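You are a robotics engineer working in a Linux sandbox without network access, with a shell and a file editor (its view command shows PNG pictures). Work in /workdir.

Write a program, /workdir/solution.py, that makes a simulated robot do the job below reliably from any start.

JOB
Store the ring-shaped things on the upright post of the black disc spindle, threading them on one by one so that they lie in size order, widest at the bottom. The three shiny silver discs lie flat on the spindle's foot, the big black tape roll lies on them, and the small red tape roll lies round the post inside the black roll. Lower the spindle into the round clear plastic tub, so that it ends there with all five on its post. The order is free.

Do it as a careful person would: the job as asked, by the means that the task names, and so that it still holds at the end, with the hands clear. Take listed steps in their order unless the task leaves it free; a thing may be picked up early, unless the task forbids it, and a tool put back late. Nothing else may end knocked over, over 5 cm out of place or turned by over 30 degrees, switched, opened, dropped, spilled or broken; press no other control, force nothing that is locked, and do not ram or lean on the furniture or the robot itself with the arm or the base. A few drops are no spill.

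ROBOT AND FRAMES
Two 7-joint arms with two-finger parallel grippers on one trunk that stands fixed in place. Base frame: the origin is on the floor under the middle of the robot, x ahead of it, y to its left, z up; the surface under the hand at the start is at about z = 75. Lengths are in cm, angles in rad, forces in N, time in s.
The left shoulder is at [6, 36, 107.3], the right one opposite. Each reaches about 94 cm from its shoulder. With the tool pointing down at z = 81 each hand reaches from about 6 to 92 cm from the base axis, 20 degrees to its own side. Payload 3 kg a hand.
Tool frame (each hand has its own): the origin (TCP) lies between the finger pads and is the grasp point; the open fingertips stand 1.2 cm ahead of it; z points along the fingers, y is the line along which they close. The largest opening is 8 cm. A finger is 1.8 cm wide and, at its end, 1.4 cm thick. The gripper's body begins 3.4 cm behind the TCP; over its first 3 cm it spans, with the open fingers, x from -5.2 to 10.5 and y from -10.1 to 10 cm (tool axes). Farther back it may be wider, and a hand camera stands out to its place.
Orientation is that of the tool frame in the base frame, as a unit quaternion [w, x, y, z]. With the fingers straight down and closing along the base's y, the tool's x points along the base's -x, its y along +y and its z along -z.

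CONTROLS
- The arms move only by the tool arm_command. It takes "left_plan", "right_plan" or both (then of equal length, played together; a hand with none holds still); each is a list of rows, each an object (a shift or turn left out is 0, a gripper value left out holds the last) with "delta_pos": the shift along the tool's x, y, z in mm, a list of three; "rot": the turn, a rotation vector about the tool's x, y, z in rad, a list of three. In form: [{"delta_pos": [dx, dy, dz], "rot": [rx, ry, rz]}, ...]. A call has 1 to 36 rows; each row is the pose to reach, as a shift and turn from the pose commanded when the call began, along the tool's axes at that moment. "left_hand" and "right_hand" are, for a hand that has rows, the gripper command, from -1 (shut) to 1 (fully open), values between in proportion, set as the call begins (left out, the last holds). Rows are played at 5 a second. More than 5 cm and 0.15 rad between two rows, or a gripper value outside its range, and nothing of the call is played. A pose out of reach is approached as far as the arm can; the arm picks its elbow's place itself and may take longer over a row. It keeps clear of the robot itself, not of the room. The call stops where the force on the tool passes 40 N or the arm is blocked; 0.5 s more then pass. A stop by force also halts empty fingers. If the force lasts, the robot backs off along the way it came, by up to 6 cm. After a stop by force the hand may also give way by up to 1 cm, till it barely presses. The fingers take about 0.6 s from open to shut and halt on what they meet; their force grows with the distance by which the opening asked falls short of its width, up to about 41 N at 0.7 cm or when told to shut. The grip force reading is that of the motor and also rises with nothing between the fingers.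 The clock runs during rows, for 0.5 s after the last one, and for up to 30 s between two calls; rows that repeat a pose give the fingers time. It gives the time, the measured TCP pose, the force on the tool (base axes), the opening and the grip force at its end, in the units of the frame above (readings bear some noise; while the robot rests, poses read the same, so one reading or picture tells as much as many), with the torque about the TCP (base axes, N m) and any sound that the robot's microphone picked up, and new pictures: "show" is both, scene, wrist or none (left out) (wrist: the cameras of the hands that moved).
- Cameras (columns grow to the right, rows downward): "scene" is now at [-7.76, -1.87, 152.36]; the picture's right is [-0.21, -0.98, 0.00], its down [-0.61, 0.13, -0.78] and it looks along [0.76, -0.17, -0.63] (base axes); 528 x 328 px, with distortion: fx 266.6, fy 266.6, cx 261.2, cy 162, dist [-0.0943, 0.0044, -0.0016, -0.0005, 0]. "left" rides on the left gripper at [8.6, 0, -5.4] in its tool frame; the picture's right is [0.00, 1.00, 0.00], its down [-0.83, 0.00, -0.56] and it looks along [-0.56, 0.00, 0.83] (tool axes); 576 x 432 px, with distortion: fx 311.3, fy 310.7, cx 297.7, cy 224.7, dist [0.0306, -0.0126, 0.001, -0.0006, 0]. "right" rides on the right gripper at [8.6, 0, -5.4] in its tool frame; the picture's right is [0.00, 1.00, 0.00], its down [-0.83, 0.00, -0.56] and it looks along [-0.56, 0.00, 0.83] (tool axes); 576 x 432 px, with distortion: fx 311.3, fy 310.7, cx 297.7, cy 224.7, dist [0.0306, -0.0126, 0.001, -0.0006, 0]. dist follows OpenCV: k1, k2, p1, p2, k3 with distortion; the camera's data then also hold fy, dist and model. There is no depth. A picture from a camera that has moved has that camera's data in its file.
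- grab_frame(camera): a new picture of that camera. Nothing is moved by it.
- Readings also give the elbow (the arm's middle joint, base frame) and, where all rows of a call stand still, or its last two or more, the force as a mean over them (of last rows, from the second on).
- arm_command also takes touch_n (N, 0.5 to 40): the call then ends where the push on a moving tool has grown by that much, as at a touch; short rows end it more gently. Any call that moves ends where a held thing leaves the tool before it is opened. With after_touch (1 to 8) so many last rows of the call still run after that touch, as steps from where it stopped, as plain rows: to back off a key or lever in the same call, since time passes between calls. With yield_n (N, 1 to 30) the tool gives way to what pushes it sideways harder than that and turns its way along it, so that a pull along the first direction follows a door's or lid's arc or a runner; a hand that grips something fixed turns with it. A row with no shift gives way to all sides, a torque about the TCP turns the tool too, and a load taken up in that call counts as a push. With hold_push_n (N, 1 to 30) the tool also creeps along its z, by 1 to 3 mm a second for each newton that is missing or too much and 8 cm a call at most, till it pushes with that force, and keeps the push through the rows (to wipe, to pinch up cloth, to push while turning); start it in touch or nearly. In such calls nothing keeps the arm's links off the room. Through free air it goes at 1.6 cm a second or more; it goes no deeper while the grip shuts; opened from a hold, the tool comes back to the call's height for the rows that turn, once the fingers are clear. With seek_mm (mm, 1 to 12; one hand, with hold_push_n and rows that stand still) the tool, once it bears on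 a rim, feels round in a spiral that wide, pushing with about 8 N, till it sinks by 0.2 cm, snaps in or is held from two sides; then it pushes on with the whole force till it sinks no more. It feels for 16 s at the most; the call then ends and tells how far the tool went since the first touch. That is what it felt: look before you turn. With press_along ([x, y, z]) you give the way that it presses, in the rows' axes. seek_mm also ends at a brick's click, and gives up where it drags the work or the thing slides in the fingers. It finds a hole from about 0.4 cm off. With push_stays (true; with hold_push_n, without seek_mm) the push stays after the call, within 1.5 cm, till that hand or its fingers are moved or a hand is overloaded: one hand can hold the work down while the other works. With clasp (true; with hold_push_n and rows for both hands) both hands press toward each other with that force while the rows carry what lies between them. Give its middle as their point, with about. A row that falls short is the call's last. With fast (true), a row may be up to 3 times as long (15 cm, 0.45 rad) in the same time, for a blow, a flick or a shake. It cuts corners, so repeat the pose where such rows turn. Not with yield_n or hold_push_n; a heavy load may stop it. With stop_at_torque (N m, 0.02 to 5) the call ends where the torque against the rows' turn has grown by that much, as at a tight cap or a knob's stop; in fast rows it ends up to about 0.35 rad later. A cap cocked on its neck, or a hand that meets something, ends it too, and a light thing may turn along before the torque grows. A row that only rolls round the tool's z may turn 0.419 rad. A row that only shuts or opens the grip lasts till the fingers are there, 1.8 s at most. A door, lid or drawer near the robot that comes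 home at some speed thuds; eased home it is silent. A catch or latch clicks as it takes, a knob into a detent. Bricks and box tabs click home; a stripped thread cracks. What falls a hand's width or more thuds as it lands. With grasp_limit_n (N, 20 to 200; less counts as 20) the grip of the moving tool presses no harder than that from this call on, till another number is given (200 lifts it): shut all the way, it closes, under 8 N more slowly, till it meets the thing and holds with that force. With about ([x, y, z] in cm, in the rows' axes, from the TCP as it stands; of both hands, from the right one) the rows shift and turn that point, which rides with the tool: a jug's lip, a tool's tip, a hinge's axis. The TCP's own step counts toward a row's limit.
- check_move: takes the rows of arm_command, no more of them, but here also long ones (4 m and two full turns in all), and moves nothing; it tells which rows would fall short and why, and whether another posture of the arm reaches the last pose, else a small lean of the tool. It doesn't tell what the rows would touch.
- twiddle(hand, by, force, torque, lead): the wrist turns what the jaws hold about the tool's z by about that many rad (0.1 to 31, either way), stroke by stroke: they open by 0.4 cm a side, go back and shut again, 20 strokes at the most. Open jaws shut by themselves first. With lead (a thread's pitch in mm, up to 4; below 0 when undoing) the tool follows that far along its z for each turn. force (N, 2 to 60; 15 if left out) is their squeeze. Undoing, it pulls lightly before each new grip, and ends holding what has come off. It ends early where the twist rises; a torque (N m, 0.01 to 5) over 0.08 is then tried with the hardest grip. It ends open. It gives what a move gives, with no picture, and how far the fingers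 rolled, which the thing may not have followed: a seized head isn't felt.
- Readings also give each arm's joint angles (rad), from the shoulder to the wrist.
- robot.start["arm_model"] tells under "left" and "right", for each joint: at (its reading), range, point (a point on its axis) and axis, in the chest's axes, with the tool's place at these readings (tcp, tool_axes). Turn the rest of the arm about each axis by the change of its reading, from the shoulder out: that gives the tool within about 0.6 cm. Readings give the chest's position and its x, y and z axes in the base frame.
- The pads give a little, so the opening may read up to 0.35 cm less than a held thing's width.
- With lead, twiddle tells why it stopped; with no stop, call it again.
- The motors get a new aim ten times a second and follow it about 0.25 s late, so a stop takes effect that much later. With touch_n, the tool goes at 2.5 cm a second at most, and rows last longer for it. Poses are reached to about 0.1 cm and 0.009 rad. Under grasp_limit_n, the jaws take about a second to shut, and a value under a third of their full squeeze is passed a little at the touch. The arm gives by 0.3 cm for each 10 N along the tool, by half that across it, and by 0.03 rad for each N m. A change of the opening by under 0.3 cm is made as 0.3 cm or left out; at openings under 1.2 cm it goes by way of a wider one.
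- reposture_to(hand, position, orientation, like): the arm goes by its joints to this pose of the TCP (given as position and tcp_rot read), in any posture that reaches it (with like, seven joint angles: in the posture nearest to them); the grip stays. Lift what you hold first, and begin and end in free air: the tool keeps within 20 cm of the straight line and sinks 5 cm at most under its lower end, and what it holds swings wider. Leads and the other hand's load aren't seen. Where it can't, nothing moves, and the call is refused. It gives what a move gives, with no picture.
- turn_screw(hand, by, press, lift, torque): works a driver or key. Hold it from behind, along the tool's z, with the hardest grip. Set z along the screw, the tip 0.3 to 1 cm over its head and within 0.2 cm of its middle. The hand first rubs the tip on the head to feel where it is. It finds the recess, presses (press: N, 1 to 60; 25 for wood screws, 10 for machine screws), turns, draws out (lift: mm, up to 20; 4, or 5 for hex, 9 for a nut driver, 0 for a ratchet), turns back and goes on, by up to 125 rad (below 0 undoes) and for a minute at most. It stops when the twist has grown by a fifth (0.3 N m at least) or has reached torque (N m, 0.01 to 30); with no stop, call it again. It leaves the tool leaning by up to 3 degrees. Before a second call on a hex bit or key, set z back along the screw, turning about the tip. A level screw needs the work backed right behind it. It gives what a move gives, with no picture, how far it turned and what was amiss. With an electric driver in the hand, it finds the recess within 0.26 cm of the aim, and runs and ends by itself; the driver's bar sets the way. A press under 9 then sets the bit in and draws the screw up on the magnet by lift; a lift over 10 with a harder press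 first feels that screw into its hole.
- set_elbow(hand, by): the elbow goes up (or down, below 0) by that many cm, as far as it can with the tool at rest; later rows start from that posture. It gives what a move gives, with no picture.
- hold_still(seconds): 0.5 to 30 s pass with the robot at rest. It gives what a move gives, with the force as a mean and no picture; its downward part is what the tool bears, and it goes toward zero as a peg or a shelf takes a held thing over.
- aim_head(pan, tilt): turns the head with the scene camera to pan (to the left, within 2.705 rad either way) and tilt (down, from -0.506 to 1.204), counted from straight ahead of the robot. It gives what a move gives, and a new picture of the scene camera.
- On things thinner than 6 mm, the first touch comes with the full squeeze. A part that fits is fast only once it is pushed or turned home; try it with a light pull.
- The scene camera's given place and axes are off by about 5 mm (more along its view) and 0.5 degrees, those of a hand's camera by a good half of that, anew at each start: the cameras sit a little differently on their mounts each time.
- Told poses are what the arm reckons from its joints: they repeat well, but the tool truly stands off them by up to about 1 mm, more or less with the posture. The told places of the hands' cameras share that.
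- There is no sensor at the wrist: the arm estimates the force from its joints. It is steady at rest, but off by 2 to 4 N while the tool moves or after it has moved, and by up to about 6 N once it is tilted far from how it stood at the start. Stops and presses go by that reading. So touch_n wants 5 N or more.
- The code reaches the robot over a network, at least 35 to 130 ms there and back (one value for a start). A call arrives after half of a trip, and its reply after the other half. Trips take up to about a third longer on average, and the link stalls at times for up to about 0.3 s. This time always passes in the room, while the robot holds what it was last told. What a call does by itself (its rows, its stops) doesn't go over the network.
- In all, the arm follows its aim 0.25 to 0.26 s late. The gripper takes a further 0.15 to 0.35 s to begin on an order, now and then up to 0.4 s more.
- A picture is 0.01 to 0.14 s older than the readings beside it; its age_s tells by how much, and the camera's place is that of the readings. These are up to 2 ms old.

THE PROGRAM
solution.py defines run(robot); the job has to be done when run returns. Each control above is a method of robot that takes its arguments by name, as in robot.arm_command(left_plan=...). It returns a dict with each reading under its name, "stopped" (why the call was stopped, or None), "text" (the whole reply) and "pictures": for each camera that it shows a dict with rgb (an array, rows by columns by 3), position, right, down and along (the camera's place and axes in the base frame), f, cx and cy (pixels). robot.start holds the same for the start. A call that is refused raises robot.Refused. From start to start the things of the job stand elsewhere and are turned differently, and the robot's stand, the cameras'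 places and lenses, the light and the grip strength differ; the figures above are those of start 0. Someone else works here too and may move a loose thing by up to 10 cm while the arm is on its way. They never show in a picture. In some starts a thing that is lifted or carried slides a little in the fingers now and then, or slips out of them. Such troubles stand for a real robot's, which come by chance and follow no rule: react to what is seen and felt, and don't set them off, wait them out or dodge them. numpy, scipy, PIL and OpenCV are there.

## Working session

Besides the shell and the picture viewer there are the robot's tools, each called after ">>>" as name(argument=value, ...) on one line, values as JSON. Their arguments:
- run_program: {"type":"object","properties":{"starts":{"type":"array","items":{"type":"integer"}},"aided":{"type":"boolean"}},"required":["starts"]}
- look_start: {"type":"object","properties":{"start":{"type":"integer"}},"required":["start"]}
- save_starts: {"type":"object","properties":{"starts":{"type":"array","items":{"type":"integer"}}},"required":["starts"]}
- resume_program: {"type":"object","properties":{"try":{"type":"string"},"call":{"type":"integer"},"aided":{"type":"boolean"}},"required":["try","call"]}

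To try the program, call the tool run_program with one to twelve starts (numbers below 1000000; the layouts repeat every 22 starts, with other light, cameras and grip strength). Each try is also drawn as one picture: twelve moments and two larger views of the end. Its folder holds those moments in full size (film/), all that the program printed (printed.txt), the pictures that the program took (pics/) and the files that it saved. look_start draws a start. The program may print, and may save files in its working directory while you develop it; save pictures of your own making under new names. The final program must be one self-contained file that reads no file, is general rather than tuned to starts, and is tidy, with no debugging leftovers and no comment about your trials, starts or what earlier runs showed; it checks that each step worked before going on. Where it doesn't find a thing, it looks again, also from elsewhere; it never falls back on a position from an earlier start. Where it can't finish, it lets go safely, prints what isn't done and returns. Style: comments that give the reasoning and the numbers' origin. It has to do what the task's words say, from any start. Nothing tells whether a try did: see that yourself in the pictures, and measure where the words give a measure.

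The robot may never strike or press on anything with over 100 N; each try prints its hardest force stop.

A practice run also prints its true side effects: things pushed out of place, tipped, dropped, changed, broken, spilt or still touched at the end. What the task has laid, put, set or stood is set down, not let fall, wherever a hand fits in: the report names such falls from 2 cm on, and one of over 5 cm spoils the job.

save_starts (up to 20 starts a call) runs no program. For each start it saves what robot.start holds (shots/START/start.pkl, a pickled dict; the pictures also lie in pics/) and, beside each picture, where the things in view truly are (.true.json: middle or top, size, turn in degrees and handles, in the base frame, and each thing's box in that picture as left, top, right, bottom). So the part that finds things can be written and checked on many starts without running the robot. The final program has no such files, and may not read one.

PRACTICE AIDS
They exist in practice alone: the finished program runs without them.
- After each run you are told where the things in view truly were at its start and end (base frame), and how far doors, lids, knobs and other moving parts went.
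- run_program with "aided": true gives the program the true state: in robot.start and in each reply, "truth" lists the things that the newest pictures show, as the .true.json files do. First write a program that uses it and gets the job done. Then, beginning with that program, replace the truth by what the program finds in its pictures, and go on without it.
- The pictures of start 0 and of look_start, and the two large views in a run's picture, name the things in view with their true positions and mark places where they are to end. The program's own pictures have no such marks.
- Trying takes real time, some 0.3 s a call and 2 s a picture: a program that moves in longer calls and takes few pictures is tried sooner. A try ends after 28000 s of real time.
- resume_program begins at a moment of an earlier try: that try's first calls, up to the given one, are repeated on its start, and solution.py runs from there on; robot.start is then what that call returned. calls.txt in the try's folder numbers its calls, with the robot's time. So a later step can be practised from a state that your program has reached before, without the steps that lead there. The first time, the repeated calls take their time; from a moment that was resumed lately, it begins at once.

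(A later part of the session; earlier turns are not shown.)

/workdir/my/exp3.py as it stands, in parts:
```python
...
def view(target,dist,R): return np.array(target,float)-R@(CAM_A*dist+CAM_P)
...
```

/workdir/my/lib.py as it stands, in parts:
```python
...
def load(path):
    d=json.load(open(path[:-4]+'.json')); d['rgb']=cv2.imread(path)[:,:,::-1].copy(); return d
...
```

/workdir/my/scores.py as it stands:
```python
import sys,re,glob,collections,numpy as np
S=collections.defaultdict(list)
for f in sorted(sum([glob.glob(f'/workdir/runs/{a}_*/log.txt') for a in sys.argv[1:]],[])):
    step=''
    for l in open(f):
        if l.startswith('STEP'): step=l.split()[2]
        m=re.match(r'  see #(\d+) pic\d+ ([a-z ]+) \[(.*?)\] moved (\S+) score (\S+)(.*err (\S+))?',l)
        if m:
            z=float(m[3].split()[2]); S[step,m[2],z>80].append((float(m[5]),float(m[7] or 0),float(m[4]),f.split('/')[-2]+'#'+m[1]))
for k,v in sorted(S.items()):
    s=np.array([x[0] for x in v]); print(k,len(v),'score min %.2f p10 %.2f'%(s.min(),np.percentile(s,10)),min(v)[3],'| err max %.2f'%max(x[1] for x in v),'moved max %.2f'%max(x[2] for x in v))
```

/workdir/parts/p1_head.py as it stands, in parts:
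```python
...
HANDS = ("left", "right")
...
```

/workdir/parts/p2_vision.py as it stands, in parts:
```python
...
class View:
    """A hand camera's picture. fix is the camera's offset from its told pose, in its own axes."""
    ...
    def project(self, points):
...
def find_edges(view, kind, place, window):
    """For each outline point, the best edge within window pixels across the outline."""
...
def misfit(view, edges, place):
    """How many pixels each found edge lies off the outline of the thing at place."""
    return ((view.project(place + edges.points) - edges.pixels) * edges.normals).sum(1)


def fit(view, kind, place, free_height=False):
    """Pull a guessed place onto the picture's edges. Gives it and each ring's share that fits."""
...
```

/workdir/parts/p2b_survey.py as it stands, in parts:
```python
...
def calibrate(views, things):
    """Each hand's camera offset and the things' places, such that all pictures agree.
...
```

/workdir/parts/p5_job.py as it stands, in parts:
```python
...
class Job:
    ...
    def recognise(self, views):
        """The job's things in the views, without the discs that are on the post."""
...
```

```bash
cd /workdir && sed -n 1,250p parts/p5_job.py
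```

```text
# --------------------------------------------------------------------------------------------
# The job
# --------------------------------------------------------------------------------------------

# Views of the left half of the desk (mirrored for the right): x and y looked at, distance, yaw
# and lean. All are steep, as the desk glares at low angles; the spread of yaws calibrates.
OVERVIEWS = [(62, 8, 33, 90, 34), (62, 25, 42, 0, 15), (62, 38, 36, -60, 34), (62, 20, 33, -130, 36)]
MORE_OVERVIEWS = [(52, 0, 36, 60, 30), (72, 15, 38, 30, 25), (66, 52, 38, 0, 25), (50, 35, 34, -100, 34)]
SLIDE_LEAN = 20.0  # upright fingertips chatter and lose the disc; leant ones drag it smoothly
ROLL_LEAN = 46.0  # the post then passes between the hand's body and its camera
DISC_PITCH = 8.0  # lifts a level hand's wrist clear of the robot's mounting plate
DISC_HOLD = 5.5  # from the TCP to the disc's middle: the pads cover 1.7 cm of its rim
POST_HOLD = 9.0  # the post is held this high: its top stays 1.4 cm short of the hand's body
LOOK_HEIGHT = 25.0  # from a TCP this high, the post's top shows against the rolls' light insides
POST_TOP = DESK_Z + HEIGHT["spindle"]
# How far a thing can slide down in the fingers before it is out of them; it is carried that much above things.
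ROLL_SLACK, POST_SLACK = 2.2, 3.3
# How a roll is held: the red one across, the black one, wider than the jaws, by one of its walls.
RollGrip = namedtuple("RollGrip", [
    "walls", "height",  # the TCP's possible places beside the roll's middle, and above its underside
    "width", "opening", "loose",  # the fingers' opening in the hold, before it and after it
    "short",  # the roll halts about this far before the post, so that the inner finger does not hide that
    "off_centre"])  # how far off the post it may lie: the play in what goes round it, less the error of seeing
ROLL_GRIP = {"red": RollGrip((0.0,), 1.7, 6.2, 8.0, 8.0, 0.0, 0.45),
             "black": RollGrip((-4.8, 4.8), 4.3, 2.1, 4.0, 3.2, 2.8, 0.4)}
# The foot's way into the tub: aside from the tub's middle, above its rim, and tilt. The low edge dips in well
# inside the rim and goes on to the wall, which centres the tub from up to 0.45 cm off; then the high edge follows.
TUB_ENTRY = [(-1.3, 1.5, 6), (-1.3, 0.25, 6), (0.0, 0.2, 6), (0.45, 0.1, 6), (0.55, -1.2, 6), (0.4, -1.6, 0)]
MOST_STEPS, MOST_SETBACKS = 25, 20  # without a setback the job takes about 11 steps


def level_axes(arm, pitch):
    """Fingers pointing ahead and closing vertically, with the camera toward the robot's middle."""
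    return turn("y", pitch) @ np.array([[0, -arm.side, 0], [0, 0, -arm.side], [1, 0, 0]]).T


def roll_pose(kind, place, yaw, wall):
    """The pose that holds a roll; the lowest corner of the leant pads is 0.3 cm ahead of the TCP."""
    return Pose(place + turn("z", yaw) @ [0.3, wall, ROLL_GRIP[kind].height], attitude(yaw, ROLL_LEAN))


class Job:
    def __init__(self, robot):
        self.arms = [Arm(robot, hand) for hand in HANDS]
        self.desk = None
        self.threaded = 0
        self.setbacks = 0
        self.chance = np.random.default_rng(0)

    def other(self, arm):
        return self.arms[1 - self.arms.index(arm)]

    def nearer_arm(self, thing):
        return self.arms[0 if thing.place[1] > 0 else 1]

    @property
    def stack_z(self):
        """The height on which the rolls come to lie."""
        return self.desk.spindle.place[2] + FOOT_HEIGHT + self.threaded * HEIGHT["disc"]

    @property
    def spindle_outline(self):
        return "stack" if self.threaded == DISC_COUNT else "spindle"

    # ---- looking over the desk

    def take_overviews(self, overviews):
        """Pictures by both hands; after a setback the viewpoints vary, in case something was hidden."""
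        views = []
        for arm in self.arms:
            self.other(arm).park()
            for x, y, distance, yaw, lean in overviews:
                target = at_height([x, y * arm.side] + self.chance.uniform(-3, 3, 2) * (self.setbacks > 1), DESK_Z)
                arm.travel(viewpoint(target, distance, attitude(yaw * arm.side, lean)))
                views.append((arm.hand, arm.look()))
        return views

    def recognise(self, views):
        """The job's things in the views, without the discs that are on the post."""
        def found(kind, lookalike=None):
            return [sight.place for sight in find_in_all(views, kind)
                    if lookalike not in places or apart(sight.place, places[lookalike]) > 4]

        places = {}
        for kind in ("red", "black", "tub"):
            if candidates := found(kind):
                places[kind] = candidates[0]
        if spindles := found(self.spindle_outline, "black"):
            places["spindle"] = spindles[0]
        elif "black" in places and self.threaded == DISC_COUNT:  # inspect() shows whether they are under it
            places = {"spindle": places["black"].copy(), "red": places["black"].copy(), **places}
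        discs = found("disc", "spindle")[:DISC_COUNT - self.threaded]
        return [Thing(*item) for item in places.items()] + [Thing("disc", place) for place in discs]

    def survey(self):
        """Find everything anew, from further viewpoints if something is missing."""
        hand_views = []
        for overviews in (OVERVIEWS, MORE_OVERVIEWS):
            hand_views += self.take_overviews(overviews)
            views = [view for _, view in hand_views]
            things = self.recognise(views)
            if len(things) + self.threaded == DISC_COUNT + len(SINGLE_KINDS):
                break
        needed = {*SINGLE_KINDS, *["disc"] * (DISC_COUNT - self.threaded)}  # one disc may cover another
        for kind in needed - {thing.kind for thing in things}:
            raise Setback(f"no {NAME[kind]} was found on the desk", weight=5)
        if self.desk is None:
            fixes, places = calibrate(hand_views, [(thing.kind, thing.place) for thing in things])
            for arm, fix in zip(self.arms, fixes):
                arm.camera_fix = fix
            things = [Thing(thing.kind, place) for thing, place in zip(things, places)]
        self.desk = desk = Desk(desk_edge(views), things, covered_spots(views))
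        if desk.is_round_post(desk.tub):
            desk.spindle.place[2] += TUB_FLOOR
        for roll in desk.load[1:]:
            roll.place[2] = self.stack_z
        if desk.load[1:]:
            self.inspect(self.nearer_arm(desk.spindle))

    def measure_load(self, view):
        """Measure the spindle and the rolls round its post in a view from high above."""
        desk = self.desk
        spindle, *rolls = desk.load
        for roll in rolls:
            roll.place = locate(view, roll.kind, roll.place, free_height=True)
        kind = "shaded post" if desk.black in rolls else self.spindle_outline
        spindle.place = locate(view, kind, spindle.place)

    def inspect(self, arm):
        self.other(arm).park()
        arm.travel(Pose(self.desk.spindle.place + LOOK_HEIGHT * UP, DOWN))
        self.measure_load(arm.look())

    def approach(self, ways, opening, handled, hover):
        """Bring a hand over the first pose of the best way that it can go. Gives the arm and the way.

        ways are (cost, poses, ...). After setbacks chance has a say, so that no bad choice repeats.
        """
        options = []
        for way in ways:
            cost = way[0] + sum(self.desk.crowding(pose, opening, handled) for pose in way[1])
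            cost += 0.3 * min(self.setbacks, 5) * self.chance.random()
            middle = np.mean([pose.position[1] for pose in way[1]])
            options += [(cost + 0.5 * max(0.0, -arm.side * middle), arm, way) for arm in self.arms]
        for _, arm, way in sorted(options, key=lambda option: option[0]):
            joints = arm.linkage.posture(way[1])
            if joints is not None:
                self.other(arm).park()
                arm.travel(raised(way[1][0], hover), joints, opening)
                return arm, way
        raise Setback(f"no hand reaches the {NAME[handled[0].kind]}")

    # ---- the discs

    def slide(self, disc, goal):
        """Drag a disc to the goal with the shut fingertips on its middle."""
        def pressing(place, axes):
            return Pose(place + HEIGHT["disc"] * UP - axes @ [-0.9, 0.0, 1.2], axes)  # the tips' low edge

        heading = (goal - disc.place) / np.linalg.norm(goal - disc.place)
        ways = [(1 - heading @ turn("z", yaw)[:, 0],
                 [pressing(place, attitude(yaw, SLIDE_LEAN)) for place in np.linspace(disc.place, goal, 4)])
                for yaw in range(60, 301, 15)]
        arm, (_, poses) = self.approach(ways, 0.0, [disc], hover=4.5)
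        axes = poses[0].axes
        disc.place = locate(arm.look(), "disc", disc.place)
        for _ in range(3):
            contact = pressing(disc.place, axes)
            arm.follow([raised(contact, 1.2)], step=1.0, touch=GUARD)
            touched = arm.follow([raised(contact, -0.8)], step=0.2, touch=FEEL)
            if not touched or arm.position[2] > contact.position[2] + 0.8:
                raise Setback("the fingertips did not meet the disc at its height")
            depth = arm.position[2] - 0.25  # about 8 N more, from the arm's give
            arm.move_to_height(depth)
            beyond = goal + 0.09 * (goal - disc.place)  # the disc lags by about a tenth of the way
            arm.move(at_height(pressing(beyond, axes).position, depth), step=0.7)
            arm.follow([raised(arm.pose, 5.0)])
            disc.place = locate(arm.look(), "disc", goal, reach=3.0)
            if apart(disc.place, goal) < 0.5:
                return

    def watch_post(self, watcher):
        """Measure the spindle from straight above, by the post's own top where that shows well."""
        view, spindle = watcher.look(), self.desk.spindle
        spindle.place = locate(view, self.spindle_outline, spindle.place)
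        top = check(view, "post", spindle.place)
        if self.threaded and top.score > 0.8 and apart(top.place, spindle.place) < 0.2:
            spindle.place = top.place
        return view

    def thread(self, disc):
        """Take an overhanging disc by its rim and lay it on the foot, with the other hand watching."""
        desk = self.desk
        holder = self.arms[0 if disc.place[1] > desk.spindle.place[1] else 1]
        watcher = self.other(holder)
        # Far from the middle the fingers point a little outward, which keeps the wrist off the shoulder.
        outward = turn("z", 1.5 * holder.side * max(0.0, holder.side * disc.place[1] - 18))
        pitched, ahead = outward @ level_axes(holder, DISC_PITCH), outward[:, 0]
        # At this height the lower of the open fingers passes 0.5 cm under the disc.
        grasp_z, opening = DESK_Z + 1.9, 4.8

        watcher.park()
        holder.rise()
        entry = Pose(at_height(desk.behind_edge(15 * holder.side, 7.0), FREE_Z + 2), level_axes(holder, DISC_PITCH))
        holder.swing(entry, holder.linkage.solve(entry, SIDE_JOINTS)[0])
        way_in = [Pose(at_height(desk.behind_edge(disc.place[1], -0.5), DESK_Z + 12), pitched),
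                  Pose(at_height(disc.place - 8 * ahead, DESK_Z + 6), pitched)]
        holder.way_out = [entry]
        holder.follow(way_in, opening=opening)
        holder.way_out += way_in
        holder.move_to_height(grasp_z, step=1.5)

        overhead = attitude(90 * watcher.side, CAMERA_SLANT)
        halfway = 0.6 * desk.spindle.place + 0.4 * disc.place
        watcher.travel(viewpoint(halfway, 36.0, overhead))
        view = watcher.look()
        disc.place = locate(view, "disc", disc.place)
        desk.spindle.place = locate(view, "spindle", desk.spindle.place)
        if not (desk.can_take(disc) and desk.spindle_is_at_edge()):
            raise Setback("the disc or the spindle has left its place at the edge")
        if holder.move(at_height(disc.place - DISC_HOLD * ahead, grasp_z), step=1.0, touch=GUARD):
            raise Setback("the fingers met something on their way round the disc's rim")
        holder.take(HEIGHT["disc"], opening)

        self.enter_post(holder, watcher, overhead)
        self.lay_disc(holder)
        desk.things.remove(disc)
        self.threaded += 1
        top = check(self.watch_post(watcher), "disc", at_height(desk.spindle.place, self.stack_z), True)
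        if abs(top.place[2] - self.stack_z) > 0.9:
            raise Setback("the disc does not lie flat on the foot")
        watcher.park()
        holder.park()

    def enter_post(self, holder, watcher, overhead):
        """Bring the held disc's hole, which has only 0.1 cm of play, over the post's flat top."""
        level = level_axes(holder, 0.0)
        reach = np.array([DISC_HOLD, 0.0, 0.0])
        # After two misses, the aim goes round the measured place at 0.08 cm.
        for nudge in np.vstack([np.zeros((2, 3)), 0.08 * spokes(6)]):
            post = self.desk.spindle.place
            beside = post - reach + [0, 13 * holder.side, 0]  # from here the disc hides none of the foot
            holder.follow([Pose(at_height(holder.position, max(holder.position[2], DESK_Z + 2) + 1.5), holder.axes),
                           Pose(at_height(beside, POST_TOP + 1.5), level)], step=1.5)
            watcher.follow([viewpoint(post, 30.0, overhead)])
            self.watch_post(watcher)
            aim = at_height(self.desk.spindle.place, POST_TOP + 0.6) + nudge
            holder.follow([Pose(aim - reach + 0.9 * UP, level), Pose(aim - reach, level)], step=1.5)
            for _ in range(4):
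```

```bash
cd /workdir && sed -n 251,460p parts/p5_job.py; cat parts/debug.py
```

```text
                middle = locate(watcher.look(), "disc", at_height(aim, holder.position[2]), 2.5, True)
                reach = at_height(middle - holder.position, 0.0)
                if apart(middle, aim) < 0.07:
                    break
                holder.move(aim - reach, level)
            if not holder.move_to_height(POST_TOP - 1.0, step=0.15, touch=FEEL):
                return
        raise Setback("the disc's hole did not find the post")

    def lay_disc(self, holder):
        """Follow the disc down the post, open the fingers a little and draw them out."""
        middle = at_height(self.desk.spindle.place, holder.position[2])
        reach, pitched = (middle - holder.position) @ holder.axes, level_axes(holder, DISC_PITCH)
        holder.loose_opening = 1.3  # a narrower opening is reached by way of a wider one
        # The lower finger reaches 1.7 cm under the TCP, and half the opening more when it opens.
        low = Pose(at_height(middle - pitched @ reach, self.stack_z + 2.45), pitched)
        if holder.follow([raised(low, 3.0), low], step=0.5, touch=GUARD):
            raise Setback("the disc stuck on the post")
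        holder.release()
        holder.move(low.position - [3.0, 0, 0], step=0.5)
        holder.way_out[1:] = [raised(holder.pose, 6.0)]

    # ---- the rolls

    def move_roll(self, roll, goal):
        """Lay a roll at the goal, which is on the desk or on the discs round the post."""
        desk, grip = self.desk, ROLL_GRIP[roll.kind]
        ways = [(0.005 * abs(yaw - 180) + 0.01 * abs(twist),
                 [roll_pose(roll.kind, roll.place, yaw, wall), roll_pose(roll.kind, goal, yaw + twist, wall)], yaw, wall)
                for yaw, twist, wall in product(range(60, 301, 15), (0, -40, 40, -80, 80), grip.walls)]
        arm, (_, (_, laying), yaw, wall) = self.approach(ways, grip.opening, [roll], hover=4.0)
        roll.place = locate(arm.look(), roll.kind, roll.place, free_height=True)
        grasp = roll_pose(roll.kind, at_height(roll.place, max(DESK_Z, roll.place[2])), yaw, wall)
        if arm.follow([raised(grasp, 3.0), grasp], step=0.5, touch=GUARD):
            raise Setback(f"the hand met something on its way to the {NAME[roll.kind]}")
        arm.take(grip.width, grip.loose)
        hold = (roll.place - arm.position) @ arm.axes

        short = Pose(laying.position - grip.short * at_height(laying.axes[:, 2], 0.0), laying.axes)
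        arm.follow(desk.plan_carry(arm.pose, short, [roll], ROLL_SLACK), step=1.5)
        view = arm.look()  # it shows the roll as it now sits in the fingers, and the post through it
        held = locate(view, roll.kind, arm.position + arm.axes @ hold, free_height=True)
        if apart(goal, desk.spindle.place) < 1:
            desk.spindle.place = locate(view, "post", desk.spindle.place, reach=1.0)
            goal = at_height(desk.spindle.place, goal[2])
        laying = Pose(arm.position + goal - held, arm.axes)
        arm.move(at_height(laying.position, arm.position[2]), step=1.0)
        self.set_down(arm, laying, ROLL_SLACK)
        roll.place = goal
        arm.follow([raised(arm.pose, 12.0)], step=1.0)
        self.inspect(arm)

    @staticmethod
    def set_down(arm, pose, slack):
        """Lower a held thing till it stands, and let go unless that is more than slack above the pose."""
        if not arm.follow([raised(pose, 0.5)], step=0.5, touch=GUARD):
            arm.follow([raised(pose, -0.6)], step=0.2, touch=FEEL + 1)
        if arm.position[2] > pose.position[2] + slack:
            raise Setback("a thing that was being set down met something too early")
        arm.release()

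    # ---- the spindle

    def take_spindle(self, goal):
        """Grip the post from above, with a hand that also reaches the goal."""
        desk = self.desk
        ways = [(0.005 * abs(yaw), [Pose(end + POST_HOLD * UP, attitude(yaw, 0)) for end in (desk.spindle.place, goal)])
                for yaw in range(-90, 91, 15)]
        hover = LOOK_HEIGHT - POST_HOLD if desk.load[1:] else 5.0
        arm, _ = self.approach(ways, 4.0, [*desk.load, desk.tub], hover)
        self.measure_load(arm.look())
        grasp = Pose(desk.spindle.place + POST_HOLD * UP, arm.axes)
        if arm.follow([raised(grasp, 4.0), grasp], step=0.5, touch=GUARD):
            raise Setback("the hand met something on its way to the post")
        arm.take(2 * POST_RADIUS, 4.0)
        return arm

    def move_spindle(self, stand):
        desk, arm = self.desk, self.take_spindle(stand)
        standing = Pose(stand + POST_HOLD * UP, arm.axes)
        arm.follow(desk.plan_carry(arm.pose, standing, desk.load, POST_SLACK), step=1.5)
        self.set_down(arm, standing, POST_SLACK)
        arm.follow([raised(standing, 5.0)], step=1.5)
        desk.spindle.place = locate(arm.look(), "spindle", stand)

    def lower_into_tub(self):
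        desk, viewer = self.desk, self.nearer_arm(self.desk.tub)
        self.other(viewer).park()
        viewer.travel(viewpoint(desk.tub.place, 30.0, attitude(0, 25)))
        desk.tub.place = locate(viewer.look(), "tub", desk.tub.place)

        floor = desk.tub.place + TUB_FLOOR * UP
        arm = self.take_spindle(floor)
        standing = Pose(floor + POST_HOLD * UP, arm.axes)
        seated = locate(arm.look(), "black", desk.black.place, free_height=True) - arm.position
        arm.follow(desk.plan_carry(arm.pose, standing, desk.load, POST_SLACK), step=1.5)
        self.set_down(arm, Pose(at_height(self.enter_tub(arm, seated), standing.position[2]), standing.axes), POST_SLACK)
        arm.move_to_height(floor[2] + LOOK_HEIGHT, step=1.5)
        view = arm.look()
        desk.tub.place = locate(view, "tub", desk.tub.place)
        shift = desk.tub.place + TUB_FLOOR * UP - desk.spindle.place
        for thing in desk.load:
            thing.place = thing.place + shift
        self.measure_load(view)

    def enter_tub(self, arm, seated):
        """Bring the foot inside the rim; it has under 0.2 cm of play, so it enters tilted, low edge first.

        seated is where the black roll was from the TCP before the lift. Gives the TCP's position.
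        """
        over, across = arm.pose, arm.axes[:, 1]
        rim = self.desk.tub.place + HEIGHT["tub"] * UP
        for _ in range(3):
            slid = (arm.position + seated - locate(arm.look(), "black", arm.position + seated, free_height=True))[2]
            hold = POST_HOLD + slid * (slid > 0.2)  # less is within the error of the measurement
            poses = []
            for aside, height, tilt in TUB_ENTRY:
                axes = turn(np.cross(UP, across), tilt) @ over.axes
                poses.append(Pose(rim + aside * across + height * UP - hold * axes[:, 2], axes))
            arm.follow(poses[:1], step=1.0)
            if not arm.follow(poses[1:], step=0.2, touch=FEEL + 1):
                return poses[-1].position
            arm.follow([over], step=1.0)
        raise Setback("the spindle met the tub's rim")

    # ---- the order of the steps

    def lies_well(self, roll):
        """Whether a roll lies flat on the discs, and near enough to the post for what goes round it."""
        desk = self.desk
        enclosed = desk.is_round_post(desk.tub if roll is desk.black else desk.black)
        centred = desk.is_round_post(roll) if enclosed else desk.off_post(roll) < ROLL_GRIP[roll.kind].off_centre
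        return centred and roll.place[2] < self.stack_z + 0.6

    def left_to_do(self):
        desk = self.desk
        if desk is None:
            return ["nothing was moved"]
        tasks = [f"the {NAME[roll.kind]} is not in its place" for roll in (desk.red, desk.black)
                 if not self.lies_well(roll)]
        if self.threaded < DISC_COUNT:
            tasks.insert(0, f"{DISC_COUNT - self.threaded} of the discs are not on the post")
        return tasks if desk.is_round_post(desk.tub) else [*tasks, "the spindle is not in the tub"]

    def advance_discs(self):
        desk = self.desk
        if desk.spindle_is_at_edge():
            ready = [disc for disc in desk.discs if desk.can_take(disc) and desk.off_post(disc) > 12.2]
            if ready:
                return self.thread(min(ready, key=desk.off_post))
            if slide := desk.plan_fetch():
                return self.slide(*slide)
        stand, slides = desk.plan_stand()
        if slides:
            return self.slide(*slides[0])
        if stand is not None and apart(stand, desk.spindle.place) > 0.9:
            return self.move_spindle(stand)
        roll = min((desk.red, desk.black), key=lambda roll: abs(roll.place[1]))  # the discs need more room
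        return self.move_roll(roll, desk.spot_aside(roll))

    def step(self):
        """Do what the state of the desk calls for next."""
        desk = self.desk
        amiss = [roll for roll in (desk.red, desk.black) if not self.lies_well(roll)]
        if desk.discs:
            self.advance_discs()
        elif self.threaded < DISC_COUNT:
            self.survey()
        elif amiss and desk.black in desk.load:  # it comes off again, as it may rest on the red one
            self.move_roll(desk.black, desk.spot_aside(desk.black))
        elif amiss:
            self.move_roll(amiss[0], at_height(desk.spindle.place, self.stack_z))
        else:
            self.lower_into_tub()

    def withdraw(self):
        """Put back whatever is held and take both hands clear; a watching hand leaves first."""
        for arm in sorted(self.arms, key=lambda arm: len(arm.way_out)):
            for action in (arm.put_back, arm.park):
                try:
                    action()
                except (Setback, arm.robot.Refused) as trouble:
                    print(f"While the {arm.hand} hand withdrew: {trouble}")

    def work(self):
        self.survey()
        for _ in range(MOST_STEPS):
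            if self.desk.is_round_post(self.desk.tub):
                return
            self.step()
        raise Setback("the steps go round in a circle", weight=10)


def run(robot):
    job = Job(robot)
    while job.setbacks <= MOST_SETBACKS:
        try:
            job.work()
            break
        except (Setback, robot.Refused) as trouble:
            print(f"Setback: {trouble}")
            job.setbacks += getattr(trouble, "weight", 1)
        finally:
            job.withdraw()
    tasks = job.left_to_do()
    print("Not done: " + "; ".join(tasks) if tasks else "Done: the spindle is in the tub with all five on its post")


# ======== DEBUG ========
import time as _time, traceback as _tb
np.set_printoptions(precision=2, suppress=True, linewidth=200)
_MN={'blank disc':'disc','disc spindle':'spindle','insulating tape':'red','duct tape':'black','clear disc tub':'tub'}
_S={'truth':[], 'n':0}
import builtins as _b
def print(*a):
    with open('log.txt','a') as f: _b.print(*a,file=f)
    if not str(a[0]).startswith((' ','STEP')): _b.print('#%d'%_S['n'],*a)
class _Spy:
    def __init__(s,r): s.r=r; s.start=r.start; s.Refused=r.Refused
    def __getattr__(s,name):
        f=getattr(s.r,name)
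        def g(**kw):
            _S['n']+=1
            rep=f(**kw)
            if name=='grab_frame': _S['g']=_S.get('g',0)+1; _S['pic']=_S['n']+_S['g']-1; _S['truth']=[t for t in rep.get('truth',[]) if t['name'] in _MN]; return rep
            h=kw.get('hand') or ('left' if 'left_plan' in kw else 'right')
            extra=[(k,rep[k]) for k in rep if k not in s.start and k not in('truth','taken') and 'allow' not in k and 'mean' not in k and 'stopped' not in k]
            print('    #%d %s %s p%s F%s w%s'%(_S['n'],name[:3],h[0],rep[h+'_position'],rep[h+'_wrist_force'],rep[h+'_gripper_width']),'TOUCH' if 'as was asked' in (rep['stopped'] or '') else rep['stopped'] or '',extra or '', np.array(rep[h+'_joint angles']) if name[:3]=='rep' else '')
            return rep
        return g
def _true(kind,p):
    T=[t for t in _S['truth'] if _MN[t['name']]==kind.replace('shaded ','').replace('post','spindle')]
    if not T: return ''
    t=min(T,key=lambda t:np.linalg.norm(np.array(t['centre'][:2]+t['foot_top_z'][:1])-p))
    return 'true %s z%s tilt %s err %.2f'%(t['centre'][:2],t['foot_top_z'][0],t.get('tilt'),apart(t['centre'],p))
_locate=locate
def locate(view,kind,near,reach=1.5,free_height=False):
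    try: p=_locate(view,kind,near,reach,free_height)
    except Setback:
        print('  MISS #%d pic%d'%(_S['n'],_S['pic']),kind,near,np.array(fit(view,kind,near,free_height)[1]),check(view,kind,near,free_height),_true(kind,near)); raise
    print('  see #%d pic%d'%(_S['n'],_S['pic']),kind,p,'moved %.2f score %.2f'%(apart(p,near),check(view,kind,p,free_height).score),_true(kind,p)); return p
def _wrap(name):
    f=getattr(Job,name)
    def g(self,*a):
        print('STEP #%d'%_S['n'],name,*[(x.kind,x.place) if isinstance(x,Thing) else x for x in a if not isinstance(x,Arm) and np.size(x)<4],'cpu %.0f'%_time.process_time())
        r=f(self,*a)
        if name=='survey': print('  edge',self.desk.edge(np.array([-20,20])),[(t.kind,t.place.round(1).tolist()) for t in self.desk.things])
        return r
    setattr(Job,name,g)
for _n in ('survey','slide','thread','move_roll','move_spindle','lower_into_tub'): _wrap(_n)
_run=run
MOST_SETBACKS=8
def run(robot):
    _run(_Spy(robot))
```

```bash
cd /workdir && python my/scores.py 021 022 024; ls runs | tail -15; grep -h -E "Setback|MISS|While" runs/024_*/log.txt
```

```text
('lower_into_tub', 'black', False) 60 score min 0.83 p10 0.87 024_start24#190 | err max 0.19 moved max 0.25
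('lower_into_tub', 'black', True) 20 score min 0.82 p10 0.83 022_start8#216 | err max 0.16 moved max 0.08
('lower_into_tub', 'red', False) 40 score min 0.79 p10 0.80 022_start14#220 | err max 0.19 moved max 0.19
('lower_into_tub', 'shaded post', False) 40 score min 0.74 p10 0.78 022_start11#189 | err max 0.20 moved max 0.21
('lower_into_tub', 'tub', False) 40 score min 0.72 p10 0.75 024_start16#213 | err max 0.16 moved max 0.56
('move_roll', 'black', False) 41 score min 0.88 p10 0.94 024_start24#167 | err max 0.17 moved max 0.26
('move_roll', 'black', True) 20 score min 0.95 p10 0.98 022_start8#195 | err max 0.15 moved max 0.33
('move_roll', 'post', False) 40 score min 0.87 p10 0.94 022_start15#161 | err max 0.22 moved max 0.67
('move_roll', 'red', False) 61 score min 0.79 p10 0.82 024_start20#175 | err max 0.22 moved max 0.29
('move_roll', 'red', True) 20 score min 1.00 p10 1.00 024_start18#150 | err max 0.22 moved max 0.22
('move_roll', 'shaded post', False) 20 score min 0.66 p10 0.71 022_start15#170 | err max 0.23 moved max 0.27
('move_roll', 'spindle', False) 9 score min 0.62 p10 0.69 022_start10#183 | err max 0.24 moved max 0.21
('move_roll', 'stack', False) 10 score min 0.78 p10 0.82 024_start24#163 | err max 0.00 moved max 0.29
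('move_spindle', 'spindle', False) 41 score min 0.85 p10 0.91 022_start12#82 | err max 0.28 moved max 0.29
('slide', 'disc', False) 121 score min 0.84 p10 0.97 022_start14#74 | err max 0.51 moved max 1.22
('survey', 'red', False) 2 score min 0.91 p10 0.91 022_start9#203 | err max 0.01 moved max 0.04
('survey', 'spindle', False) 2 score min 0.67 p10 0.67 022_start9#203 | err max 0.19 moved max 0.37
('thread', 'disc', False) 60 score min 0.79 p10 0.86 022_start13#121 | err max 0.22 moved max 0.32
('thread', 'disc', True) 148 score min 0.74 p10 0.88 024_start17#127 | err max 0.21 moved max 0.43
('thread', 'spindle', False) 172 score min 0.70 p10 0.86 024_start16#143 | err max 0.27 moved max 0.33
('thread', 'stack', False) 10 score min 0.97 p10 0.97 024_start20#137 | err max 0.00 moved max 0.11
022_start14
022_start15
022_start8
022_start9
023_start12
024_start16
024_start17
024_start18
024_start19
024_start20
024_start21
024_start22
024_start23
024_start24
024_start25
  MISS #22 pic30 disc [54.52  4.08 75.  ] [0.05 0.41 0.52] Sight(place=array([54.25,  4.12, 75.  ]), score=np.float64(0.2762222222222222)) true [54.1, 9.0] z75.0 tilt 0 err 4.94
Setback: the disc is not where it was expected
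```

```bash
cd /workdir && cat my/lib.py my/scores.py my/ed.py; ls my shots | head -120; ls runs/024_start16 runs/024_start16/pics | head -30; grep -h MISS runs/02*/log.txt | cut -c1-220
```

```text
import pickle,time,glob,json,sys
exec(''.join(open(f).read() for f in sorted(glob.glob('/workdir/parts/p[0-9]*.py'))))
np.set_printoptions(precision=2,suppress=True,linewidth=170)
NM={'disc':'blank disc','spindle':'disc spindle','red':'insulating tape','black':'duct tape','tub':'clear disc tub'}
MN={v:k for k,v in NM.items()}
def load(path):
    d=json.load(open(path[:-4]+'.json')); d['rgb']=cv2.imread(path)[:,:,::-1].copy(); return d
def surv(f,skip=(2,7)):
    P,T,_=pickle.load(open(f,'rb'))
    views=[(h,View(p,np.zeros(6),8)) for i,(h,p) in enumerate(P) if i not in skip]
    return views,[(MN[t['name']],at_height(t['centre'],75)) for t in T if t['name'] in MN]
import sys,re,glob,collections,numpy as np
S=collections.defaultdict(list)
for f in sorted(sum([glob.glob(f'/workdir/runs/{a}_*/log.txt') for a in sys.argv[1:]],[])):
    step=''
    for l in open(f):
        if l.startswith('STEP'): step=l.split()[2]
        m=re.match(r'  see #(\d+) pic\d+ ([a-z ]+) \[(.*?)\] moved (\S+) score (\S+)(.*err (\S+))?',l)
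        if m:
            z=float(m[3].split()[2]); S[step,m[2],z>80].append((float(m[5]),float(m[7] or 0),float(m[4]),f.split('/')[-2]+'#'+m[1]))
for k,v in sorted(S.items()):
    s=np.array([x[0] for x in v]); print(k,len(v),'score min %.2f p10 %.2f'%(s.min(),np.percentile(s,10)),min(v)[3],'| err max %.2f'%max(x[1] for x in v),'moved max %.2f'%max(x[2] for x in v))
def sub(f,*pairs):
    f='/workdir/parts/'+f; s=open(f).read()
    for a,b in pairs:
        assert s.count(a)==1,(f,a,s.count(a))
        s=s.replace(a,b)
    open(f,'w').write(s)
def cut(f,a,b,new):
    f='/workdir/parts/'+f; s=open(f).read(); i=s.index(a); j=s.index(b,i) if b else len(s); open(f,'w').write(s[:i]+new+s[j:])
my:
a.png
b.png
ed.py
exp2.py
exp3.py
exp4.py
exp5.py
lib.py
posts.pkl
scores.py
t1.py
t10.py
t11.py
t2.py
t3.py
t4.py
t5.py
t6.py
t7.out
t7.py
t8.py
t9.py

shots:
0
1
10
11
12
13
14
15
16
17
18
19
2
20
21
22
23
24
25
3
4
5
6
7
8
9
runs/024_start16:
calls.txt
film
film.png
log.txt
pics
printed.txt
solution.py

runs/024_start16/pics:
000_left.json
000_left.png
000_right.json
000_right.png
000_scene.json
000_scene.png
003_left.json
003_left.png
006_left.json
006_left.png
008_left.json
008_left.png
010_left.json
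010_left.png
014_right.json
014_right.png
017_right.json
017_right.png
019_right.json
019_right.png
  MISS #27 pic36 disc [ 55.94 -18.    75.  ] [0.14 0.26 0.42] Sight(place=array([ 56.14, -18.03,  75.  ]), score=np.float64(0.24748917748917748)) true [57.3, -23.7] z75.0 tilt 0 err 5.86
  MISS #49 pic62 disc [ 45.87 -18.    75.  ] [0.19 0.38 0.39] Sight(place=array([ 45.92, -18.05,  75.  ]), score=np.float64(0.0)) true [46.4, -23.5] z75.0 tilt 0 err 5.53
  MISS #33 pic43 disc [ 54.54 -11.98  75.  ] [0.21 0.43 0.61] Sight(place=array([ 54.43, -11.9 ,  75.  ]), score=np.float64(0.37635714285714283)) true [54.7, -9.0] z75.0 tilt 0 err 2.99
  MISS #32 pic42 disc [59.56 20.1  75.  ] [0.12 0.19 0.52] Sight(place=array([59.59, 20.03, 75.  ]), score=np.float64(0.23955555555555555)) true [63.1, 19.2] z75.0 tilt 0 err 3.65
  MISS #183 pic226 spindle [54.48 -4.19 75.  ] [0.59 0.38] Sight(place=array([54.46, -4.01, 75.  ]), score=np.float64(0.528125)) true [54.4, -4.0] z75.0 tilt 0 err 0.21
  MISS #22 pic30 disc [54.52  4.08 75.  ] [0.05 0.41 0.52] Sight(place=array([54.25,  4.12, 75.  ]), score=np.float64(0.2762222222222222)) true [54.1, 9.0] z75.0 tilt 0 err 4.94
```

```bash
cd /workdir && grep -E "#170 pic" runs/022_start15/log.txt; grep -E "#143 pic|#213 pic" runs/024_start16/log.txt; grep -E "#127 pic" runs/024_start17/log.txt; cat mont.py
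```

```text
  see #170 pic207 red [54.21  3.16 75.95] moved 0.02 score 0.82 true [54.2, 3.1] z75.9 tilt 0 err 0.06
  see #170 pic207 black [54.24  3.15 75.91] moved 0.02 score 0.95 true [54.3, 3.1] z75.9 tilt 0 err 0.08
  see #170 pic207 shaded post [54.31  3.19 75.  ] moved 0.09 score 0.66 true [54.3, 3.1] z75.0 tilt 0 err 0.09
  see #143 pic178 disc [51.04 23.01 75.  ] moved 0.04 score 1.00 true [51.0, 23.0] z75.0 tilt 0 err 0.05
  see #143 pic178 spindle [54.31 -3.13 75.  ] moved 0.17 score 0.70 true [54.4, -3.1] z75.0 tilt 0 err 0.10
  see #213 pic263 tub [ 54.33 -35.35  75.  ] moved 0.54 score 0.72 true [54.4, -35.3] z75.0 tilt 0 err 0.08
  see #213 pic263 red [ 54.32 -35.44  76.53] moved 0.11 score 0.80 true [54.5, -35.4] z76.3 tilt 0 err 0.18
  see #213 pic263 black [ 54.46 -35.45  76.34] moved 0.09 score 0.95 true [54.6, -35.4] z76.3 tilt 0 err 0.15
  see #213 pic263 shaded post [ 54.41 -35.33  75.35] moved 0.09 score 0.93 true [54.4, -35.4] z75.4 tilt 0 err 0.07
  see #127 pic156 disc [59.23 -2.88 86.5 ] moved 0.02 score 0.74 true [59.3, -3.0] z86.4 tilt 0 err 0.14
import sys,cv2,numpy as np
# mont.py out cols scale files...
out,cols,sc=sys.argv[1],int(sys.argv[2]),float(sys.argv[3])
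ims=[cv2.imread(f) for f in sys.argv[4:]]
H=max(i.shape[0] for i in ims);W=max(i.shape[1] for i in ims)
t=[]
for f,i in zip(sys.argv[4:],ims):
    c=np.zeros((H,W,3),np.uint8);c[:i.shape[0],:i.shape[1]]=i
    c=cv2.resize(c,None,fx=sc,fy=sc,interpolation=cv2.INTER_AREA if sc<1 else cv2.INTER_CUBIC)
    cv2.putText(c,f.split('/')[-1][:-4],(3,12),0,0.4,(0,255,255),1);t.append(c)
while len(t)%cols:t.append(np.zeros_like(t[0]))
cv2.imwrite(out,np.vstack([np.hstack(t[i:i+cols]) for i in range(0,len(t),cols)]))
```

```bash
cd /workdir && python mont.py my/a.png 2 1 runs/022_start15/pics/207_*.png runs/024_start16/pics/178_*.png runs/024_start16/pics/263_*.png runs/024_start17/pics/156_*.png
```

```text
[ WARN:0@0.037] global loadsave.cpp:275 findDecoder imread_('runs/022_start15/pics/207_*.png'): can't open/read file: check file path/integrity
[ WARN:0@0.062] global loadsave.cpp:275 findDecoder imread_('runs/024_start16/pics/263_*.png'): can't open/read file: check file path/integrity
[ WARN:0@0.062] global loadsave.cpp:275 findDecoder imread_('runs/024_start17/pics/156_*.png'): can't open/read file: check file path/integrity
Traceback (most recent call last):
  File "/workdir/mont.py", line 5, in <module>
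    H=max(i.shape[0] for i in ims);W=max(i.shape[1] for i in ims)
  File "/workdir/mont.py", line 5, in <genexpr>
    H=max(i.shape[0] for i in ims);W=max(i.shape[1] for i in ims)
          ^^^^^^^
AttributeError: 'NoneType' object has no attribute 'shape'
```

View /workdir/my/a.png

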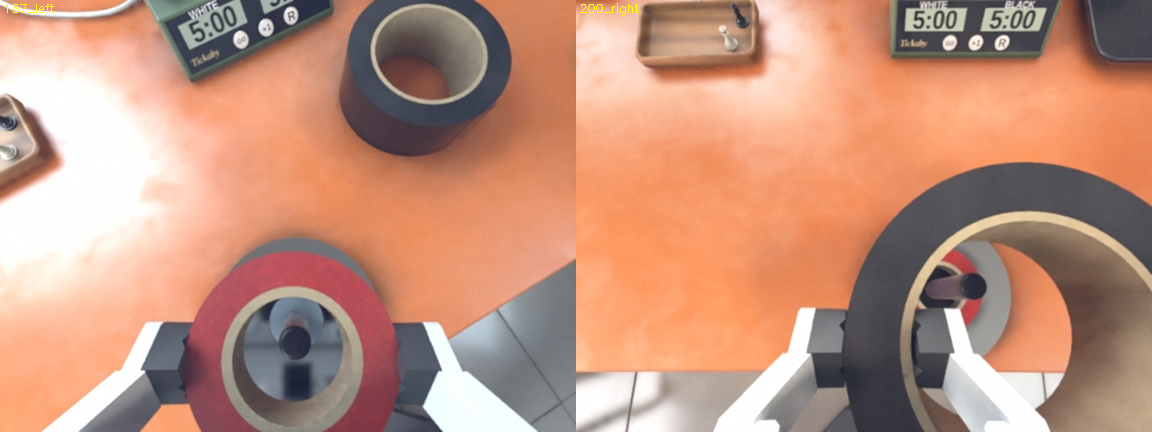

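```bash
cd /workdir && ls runs/022_start15/pics/*.png | tail -9; ls runs/024_start16/pics/*.png | tail -2; ls runs/024_start17/pics/*.png | grep -E "/1[56]"; tail -5 runs/022_start15/calls.txt | cut -c1-200; cat my/t11.py | head -40
```

```text
runs/022_start15/pics/183_left.png
runs/022_start15/pics/187_right.png
runs/022_start15/pics/192_right.png
runs/022_start15/pics/202_right.png
runs/022_start15/pics/205_right.png
runs/022_start15/pics/209_right.png
runs/022_start15/pics/213_right.png
runs/022_start15/pics/215_right.png
runs/022_start15/pics/223_right.png
runs/024_start16/pics/240_right.png
runs/024_start16/pics/248_right.png
runs/024_start17/pics/151_right.png
runs/024_start17/pics/153_right.png
runs/024_start17/pics/158_right.png
runs/024_start17/pics/168_left.png
186 364.1 s arm_command
187 365.3 s arm_command
188 368.1 s arm_command
189 368.2 s grab_frame
190 371.0 s reposture_to
# false "stack"/"red" finds in surveys with the black roll on
exec(open('/workdir/my/lib.py').read())
def sv(d,a,b):
    fs=[f for f in sorted(glob.glob(f'runs/{d}/pics/*t.png')) if a<=int(f.split('/')[-1][:3])<=b]
    return [View(load(f),np.zeros(6),8) for f in fs]
for d,a,b in [('018_start3',241,258),('018_start0',221,238),('018_start4',341,357),('018_start6',327,343),('018_start2',201,216),('018_start2',231,247)]:
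    V=sv(d,a,b); print(d,len(V))
    for k in ('stack','red','black','tub','disc'): print('  ',k,[(s.place[:2].round(1).tolist(),round(s.score,2)) for s in find_in_all(V,k)])
```

```bash
cd /workdir && cat > my/ds.py <<'E'
exec(open('/workdir/my/lib.py').read())
import re,os
def picmap(d):
    calls=[int(l.split()[0]) for l in open(f'/workdir/runs/{d}/calls.txt') if 'grab_frame' in l]
    fs=sorted([f for f in glob.glob(f'/workdir/runs/{d}/pics/*.png') if '/000_' not in f],key=lambda f:int(f.split('/')[-1].split('_')[0]))
    assert len(calls)==len(fs),(len(calls),len(fs))
    return dict(zip(calls,fs))
def hand(f): return 'left' if 'left' in f else 'right'
def fixes(d):
    c=f'/workdir/runs/{d}/fix.npy'
    if os.path.exists(c): return np.load(c)
    fs=list(picmap(d).values())[:8]
    hv=[(hand(f),View(load(f),np.zeros(6),8)) for f in fs]
    j=Job.__new__(Job); j.threaded=0
    th=j.recognise([v for _,v in hv])
    F,_=calibrate(hv,[(t.kind,t.place) for t in th]); np.save(c,F); return F
def sees(d):
    P=picmap(d); F=fixes(d); w={'l':8.,'r':8.}; step=''
    for l in open(f'/workdir/runs/{d}/log.txt'):
        if l.startswith('STEP'): step=l.split()[2]
        m=re.match(r'    #\d+ \w+ ([lr]) .* w([-\d.]+)',l)
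        if m: w[m[1]]=float(m[2])
        m=re.match(r'  (see|MISS) #(\d+) pic\d+ ([a-z ]+) \[(.*?)\]',l)
        if m:
            f=P[int(m[2])]; h=hand(f)
            yield step,int(m[2]),m[3],np.array(m[4].split(),float),f,(lambda f=f,h=h,o=w[h[0]]:View(load(f),F[HANDS.index(h)],o))
def draw(view,kind,p,free=False,zoom=4,half=70):
    p,sh=fit(view,kind,p,free); e=find_edges(view,kind,p,2.0)
    per=view.focal[0]/np.linalg.norm(view.position-p); good=e.found&(np.abs(misfit(view,e,p))<max(1,.08*per))
    px=view.project(p+e.points); c=px.mean(0); x0,y0=(c-half).astype(int)
    im=cv2.warpAffine(view.image[:,:,::-1].astype(np.uint8),np.float32([[zoom,0,-x0*zoom],[0,zoom,-y0*zoom]]),(int(2*half*zoom),int(2*half*zoom)),flags=cv2.INTER_CUBIC)
    for q,g,s in zip(px,good,e.seen):
        cv2.circle(im,tuple(((q-[x0,y0])*zoom).round().astype(int).tolist()),1,(0,255,0) if g else (0,0,255) if s else (255,0,0),-1)
    cv2.putText(im,f'{kind} {np.round(sh,2)}',(3,14),0,.45,(0,255,255),1)
    return im
E
cat > my/t12.py <<'E'
exec(open('/workdir/my/ds.py').read())
ims=[]
for d,n,k,z,h in [('022_start15',170,'shaded post',8,35),('024_start16',143,'spindle',4,70),('024_start16',213,'tub',2,140),('024_start17',127,'disc',2,140)]:
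    for step,c,kind,p,f,V in sees(d):
        if c==n and kind==k: ims.append(draw(V(),kind,p,kind=='disc',z,h))
cv2.imwrite('my/a.png',np.vstack([np.hstack(ims[:2]),np.hstack(ims[2:])]))
E
time python my/t12.py
```

```text
Traceback (most recent call last):
  File "/workdir/my/t12.py", line 4, in <module>
    for step,c,kind,p,f,V in sees(d):
                             ~~~~^^^
  File "<string>", line 25, in sees
KeyError: 43

real	1m3.923s
user	0m51.904s
sys	0m5.140s
```

View /workdir/my/a.png

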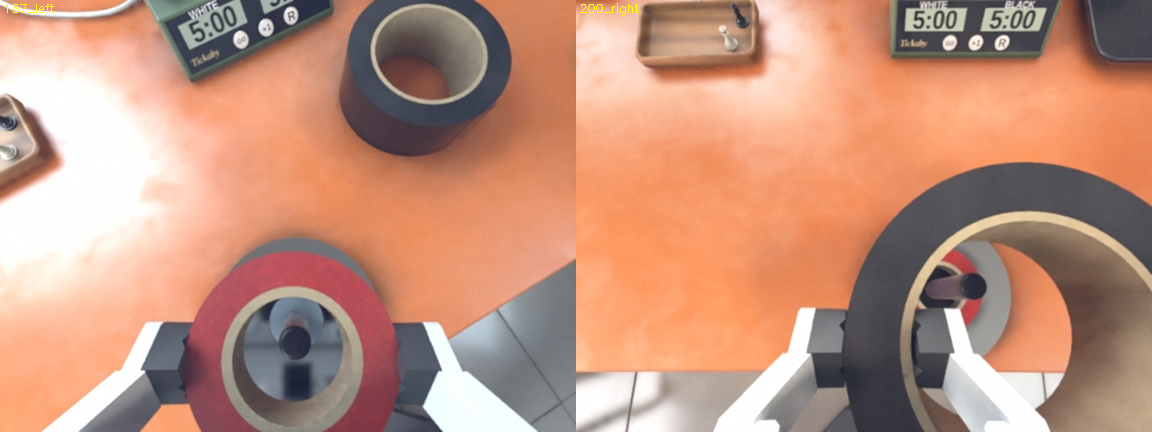

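```bash
cd /workdir && python - <<'E'
s=open('my/ds.py').read()
s=s.replace("""    calls=[int(l.split()[0]) for l in open(f'/workdir/runs/{d}/calls.txt') if 'grab_frame' in l]
""","""    C=[l for l in open(f'/workdir/runs/{d}/calls.txt') if l[0].isdigit()]
    logged=set(map(int,re.findall(r'^    #(\\d+) ',open(f'/workdir/runs/{d}/log.txt').read(),re.M)))
    calls=[]; n=0; i=0
    while i<len(C) and n<3000:
        n+=1
        if n in logged: i+=1
        elif 'grab' in C[i]: calls.append(n); i+=1
""")
open('my/ds.py','w').write(s)
E
head -3 runs/024_start16/calls.txt; time python my/t12.py
```

```text
1 1.7 s reposture_to
2 3.9 s reposture_to
3 4.0 s grab_frame
real	0m1.707s
user	0m1.269s
sys	0m0.153s
```

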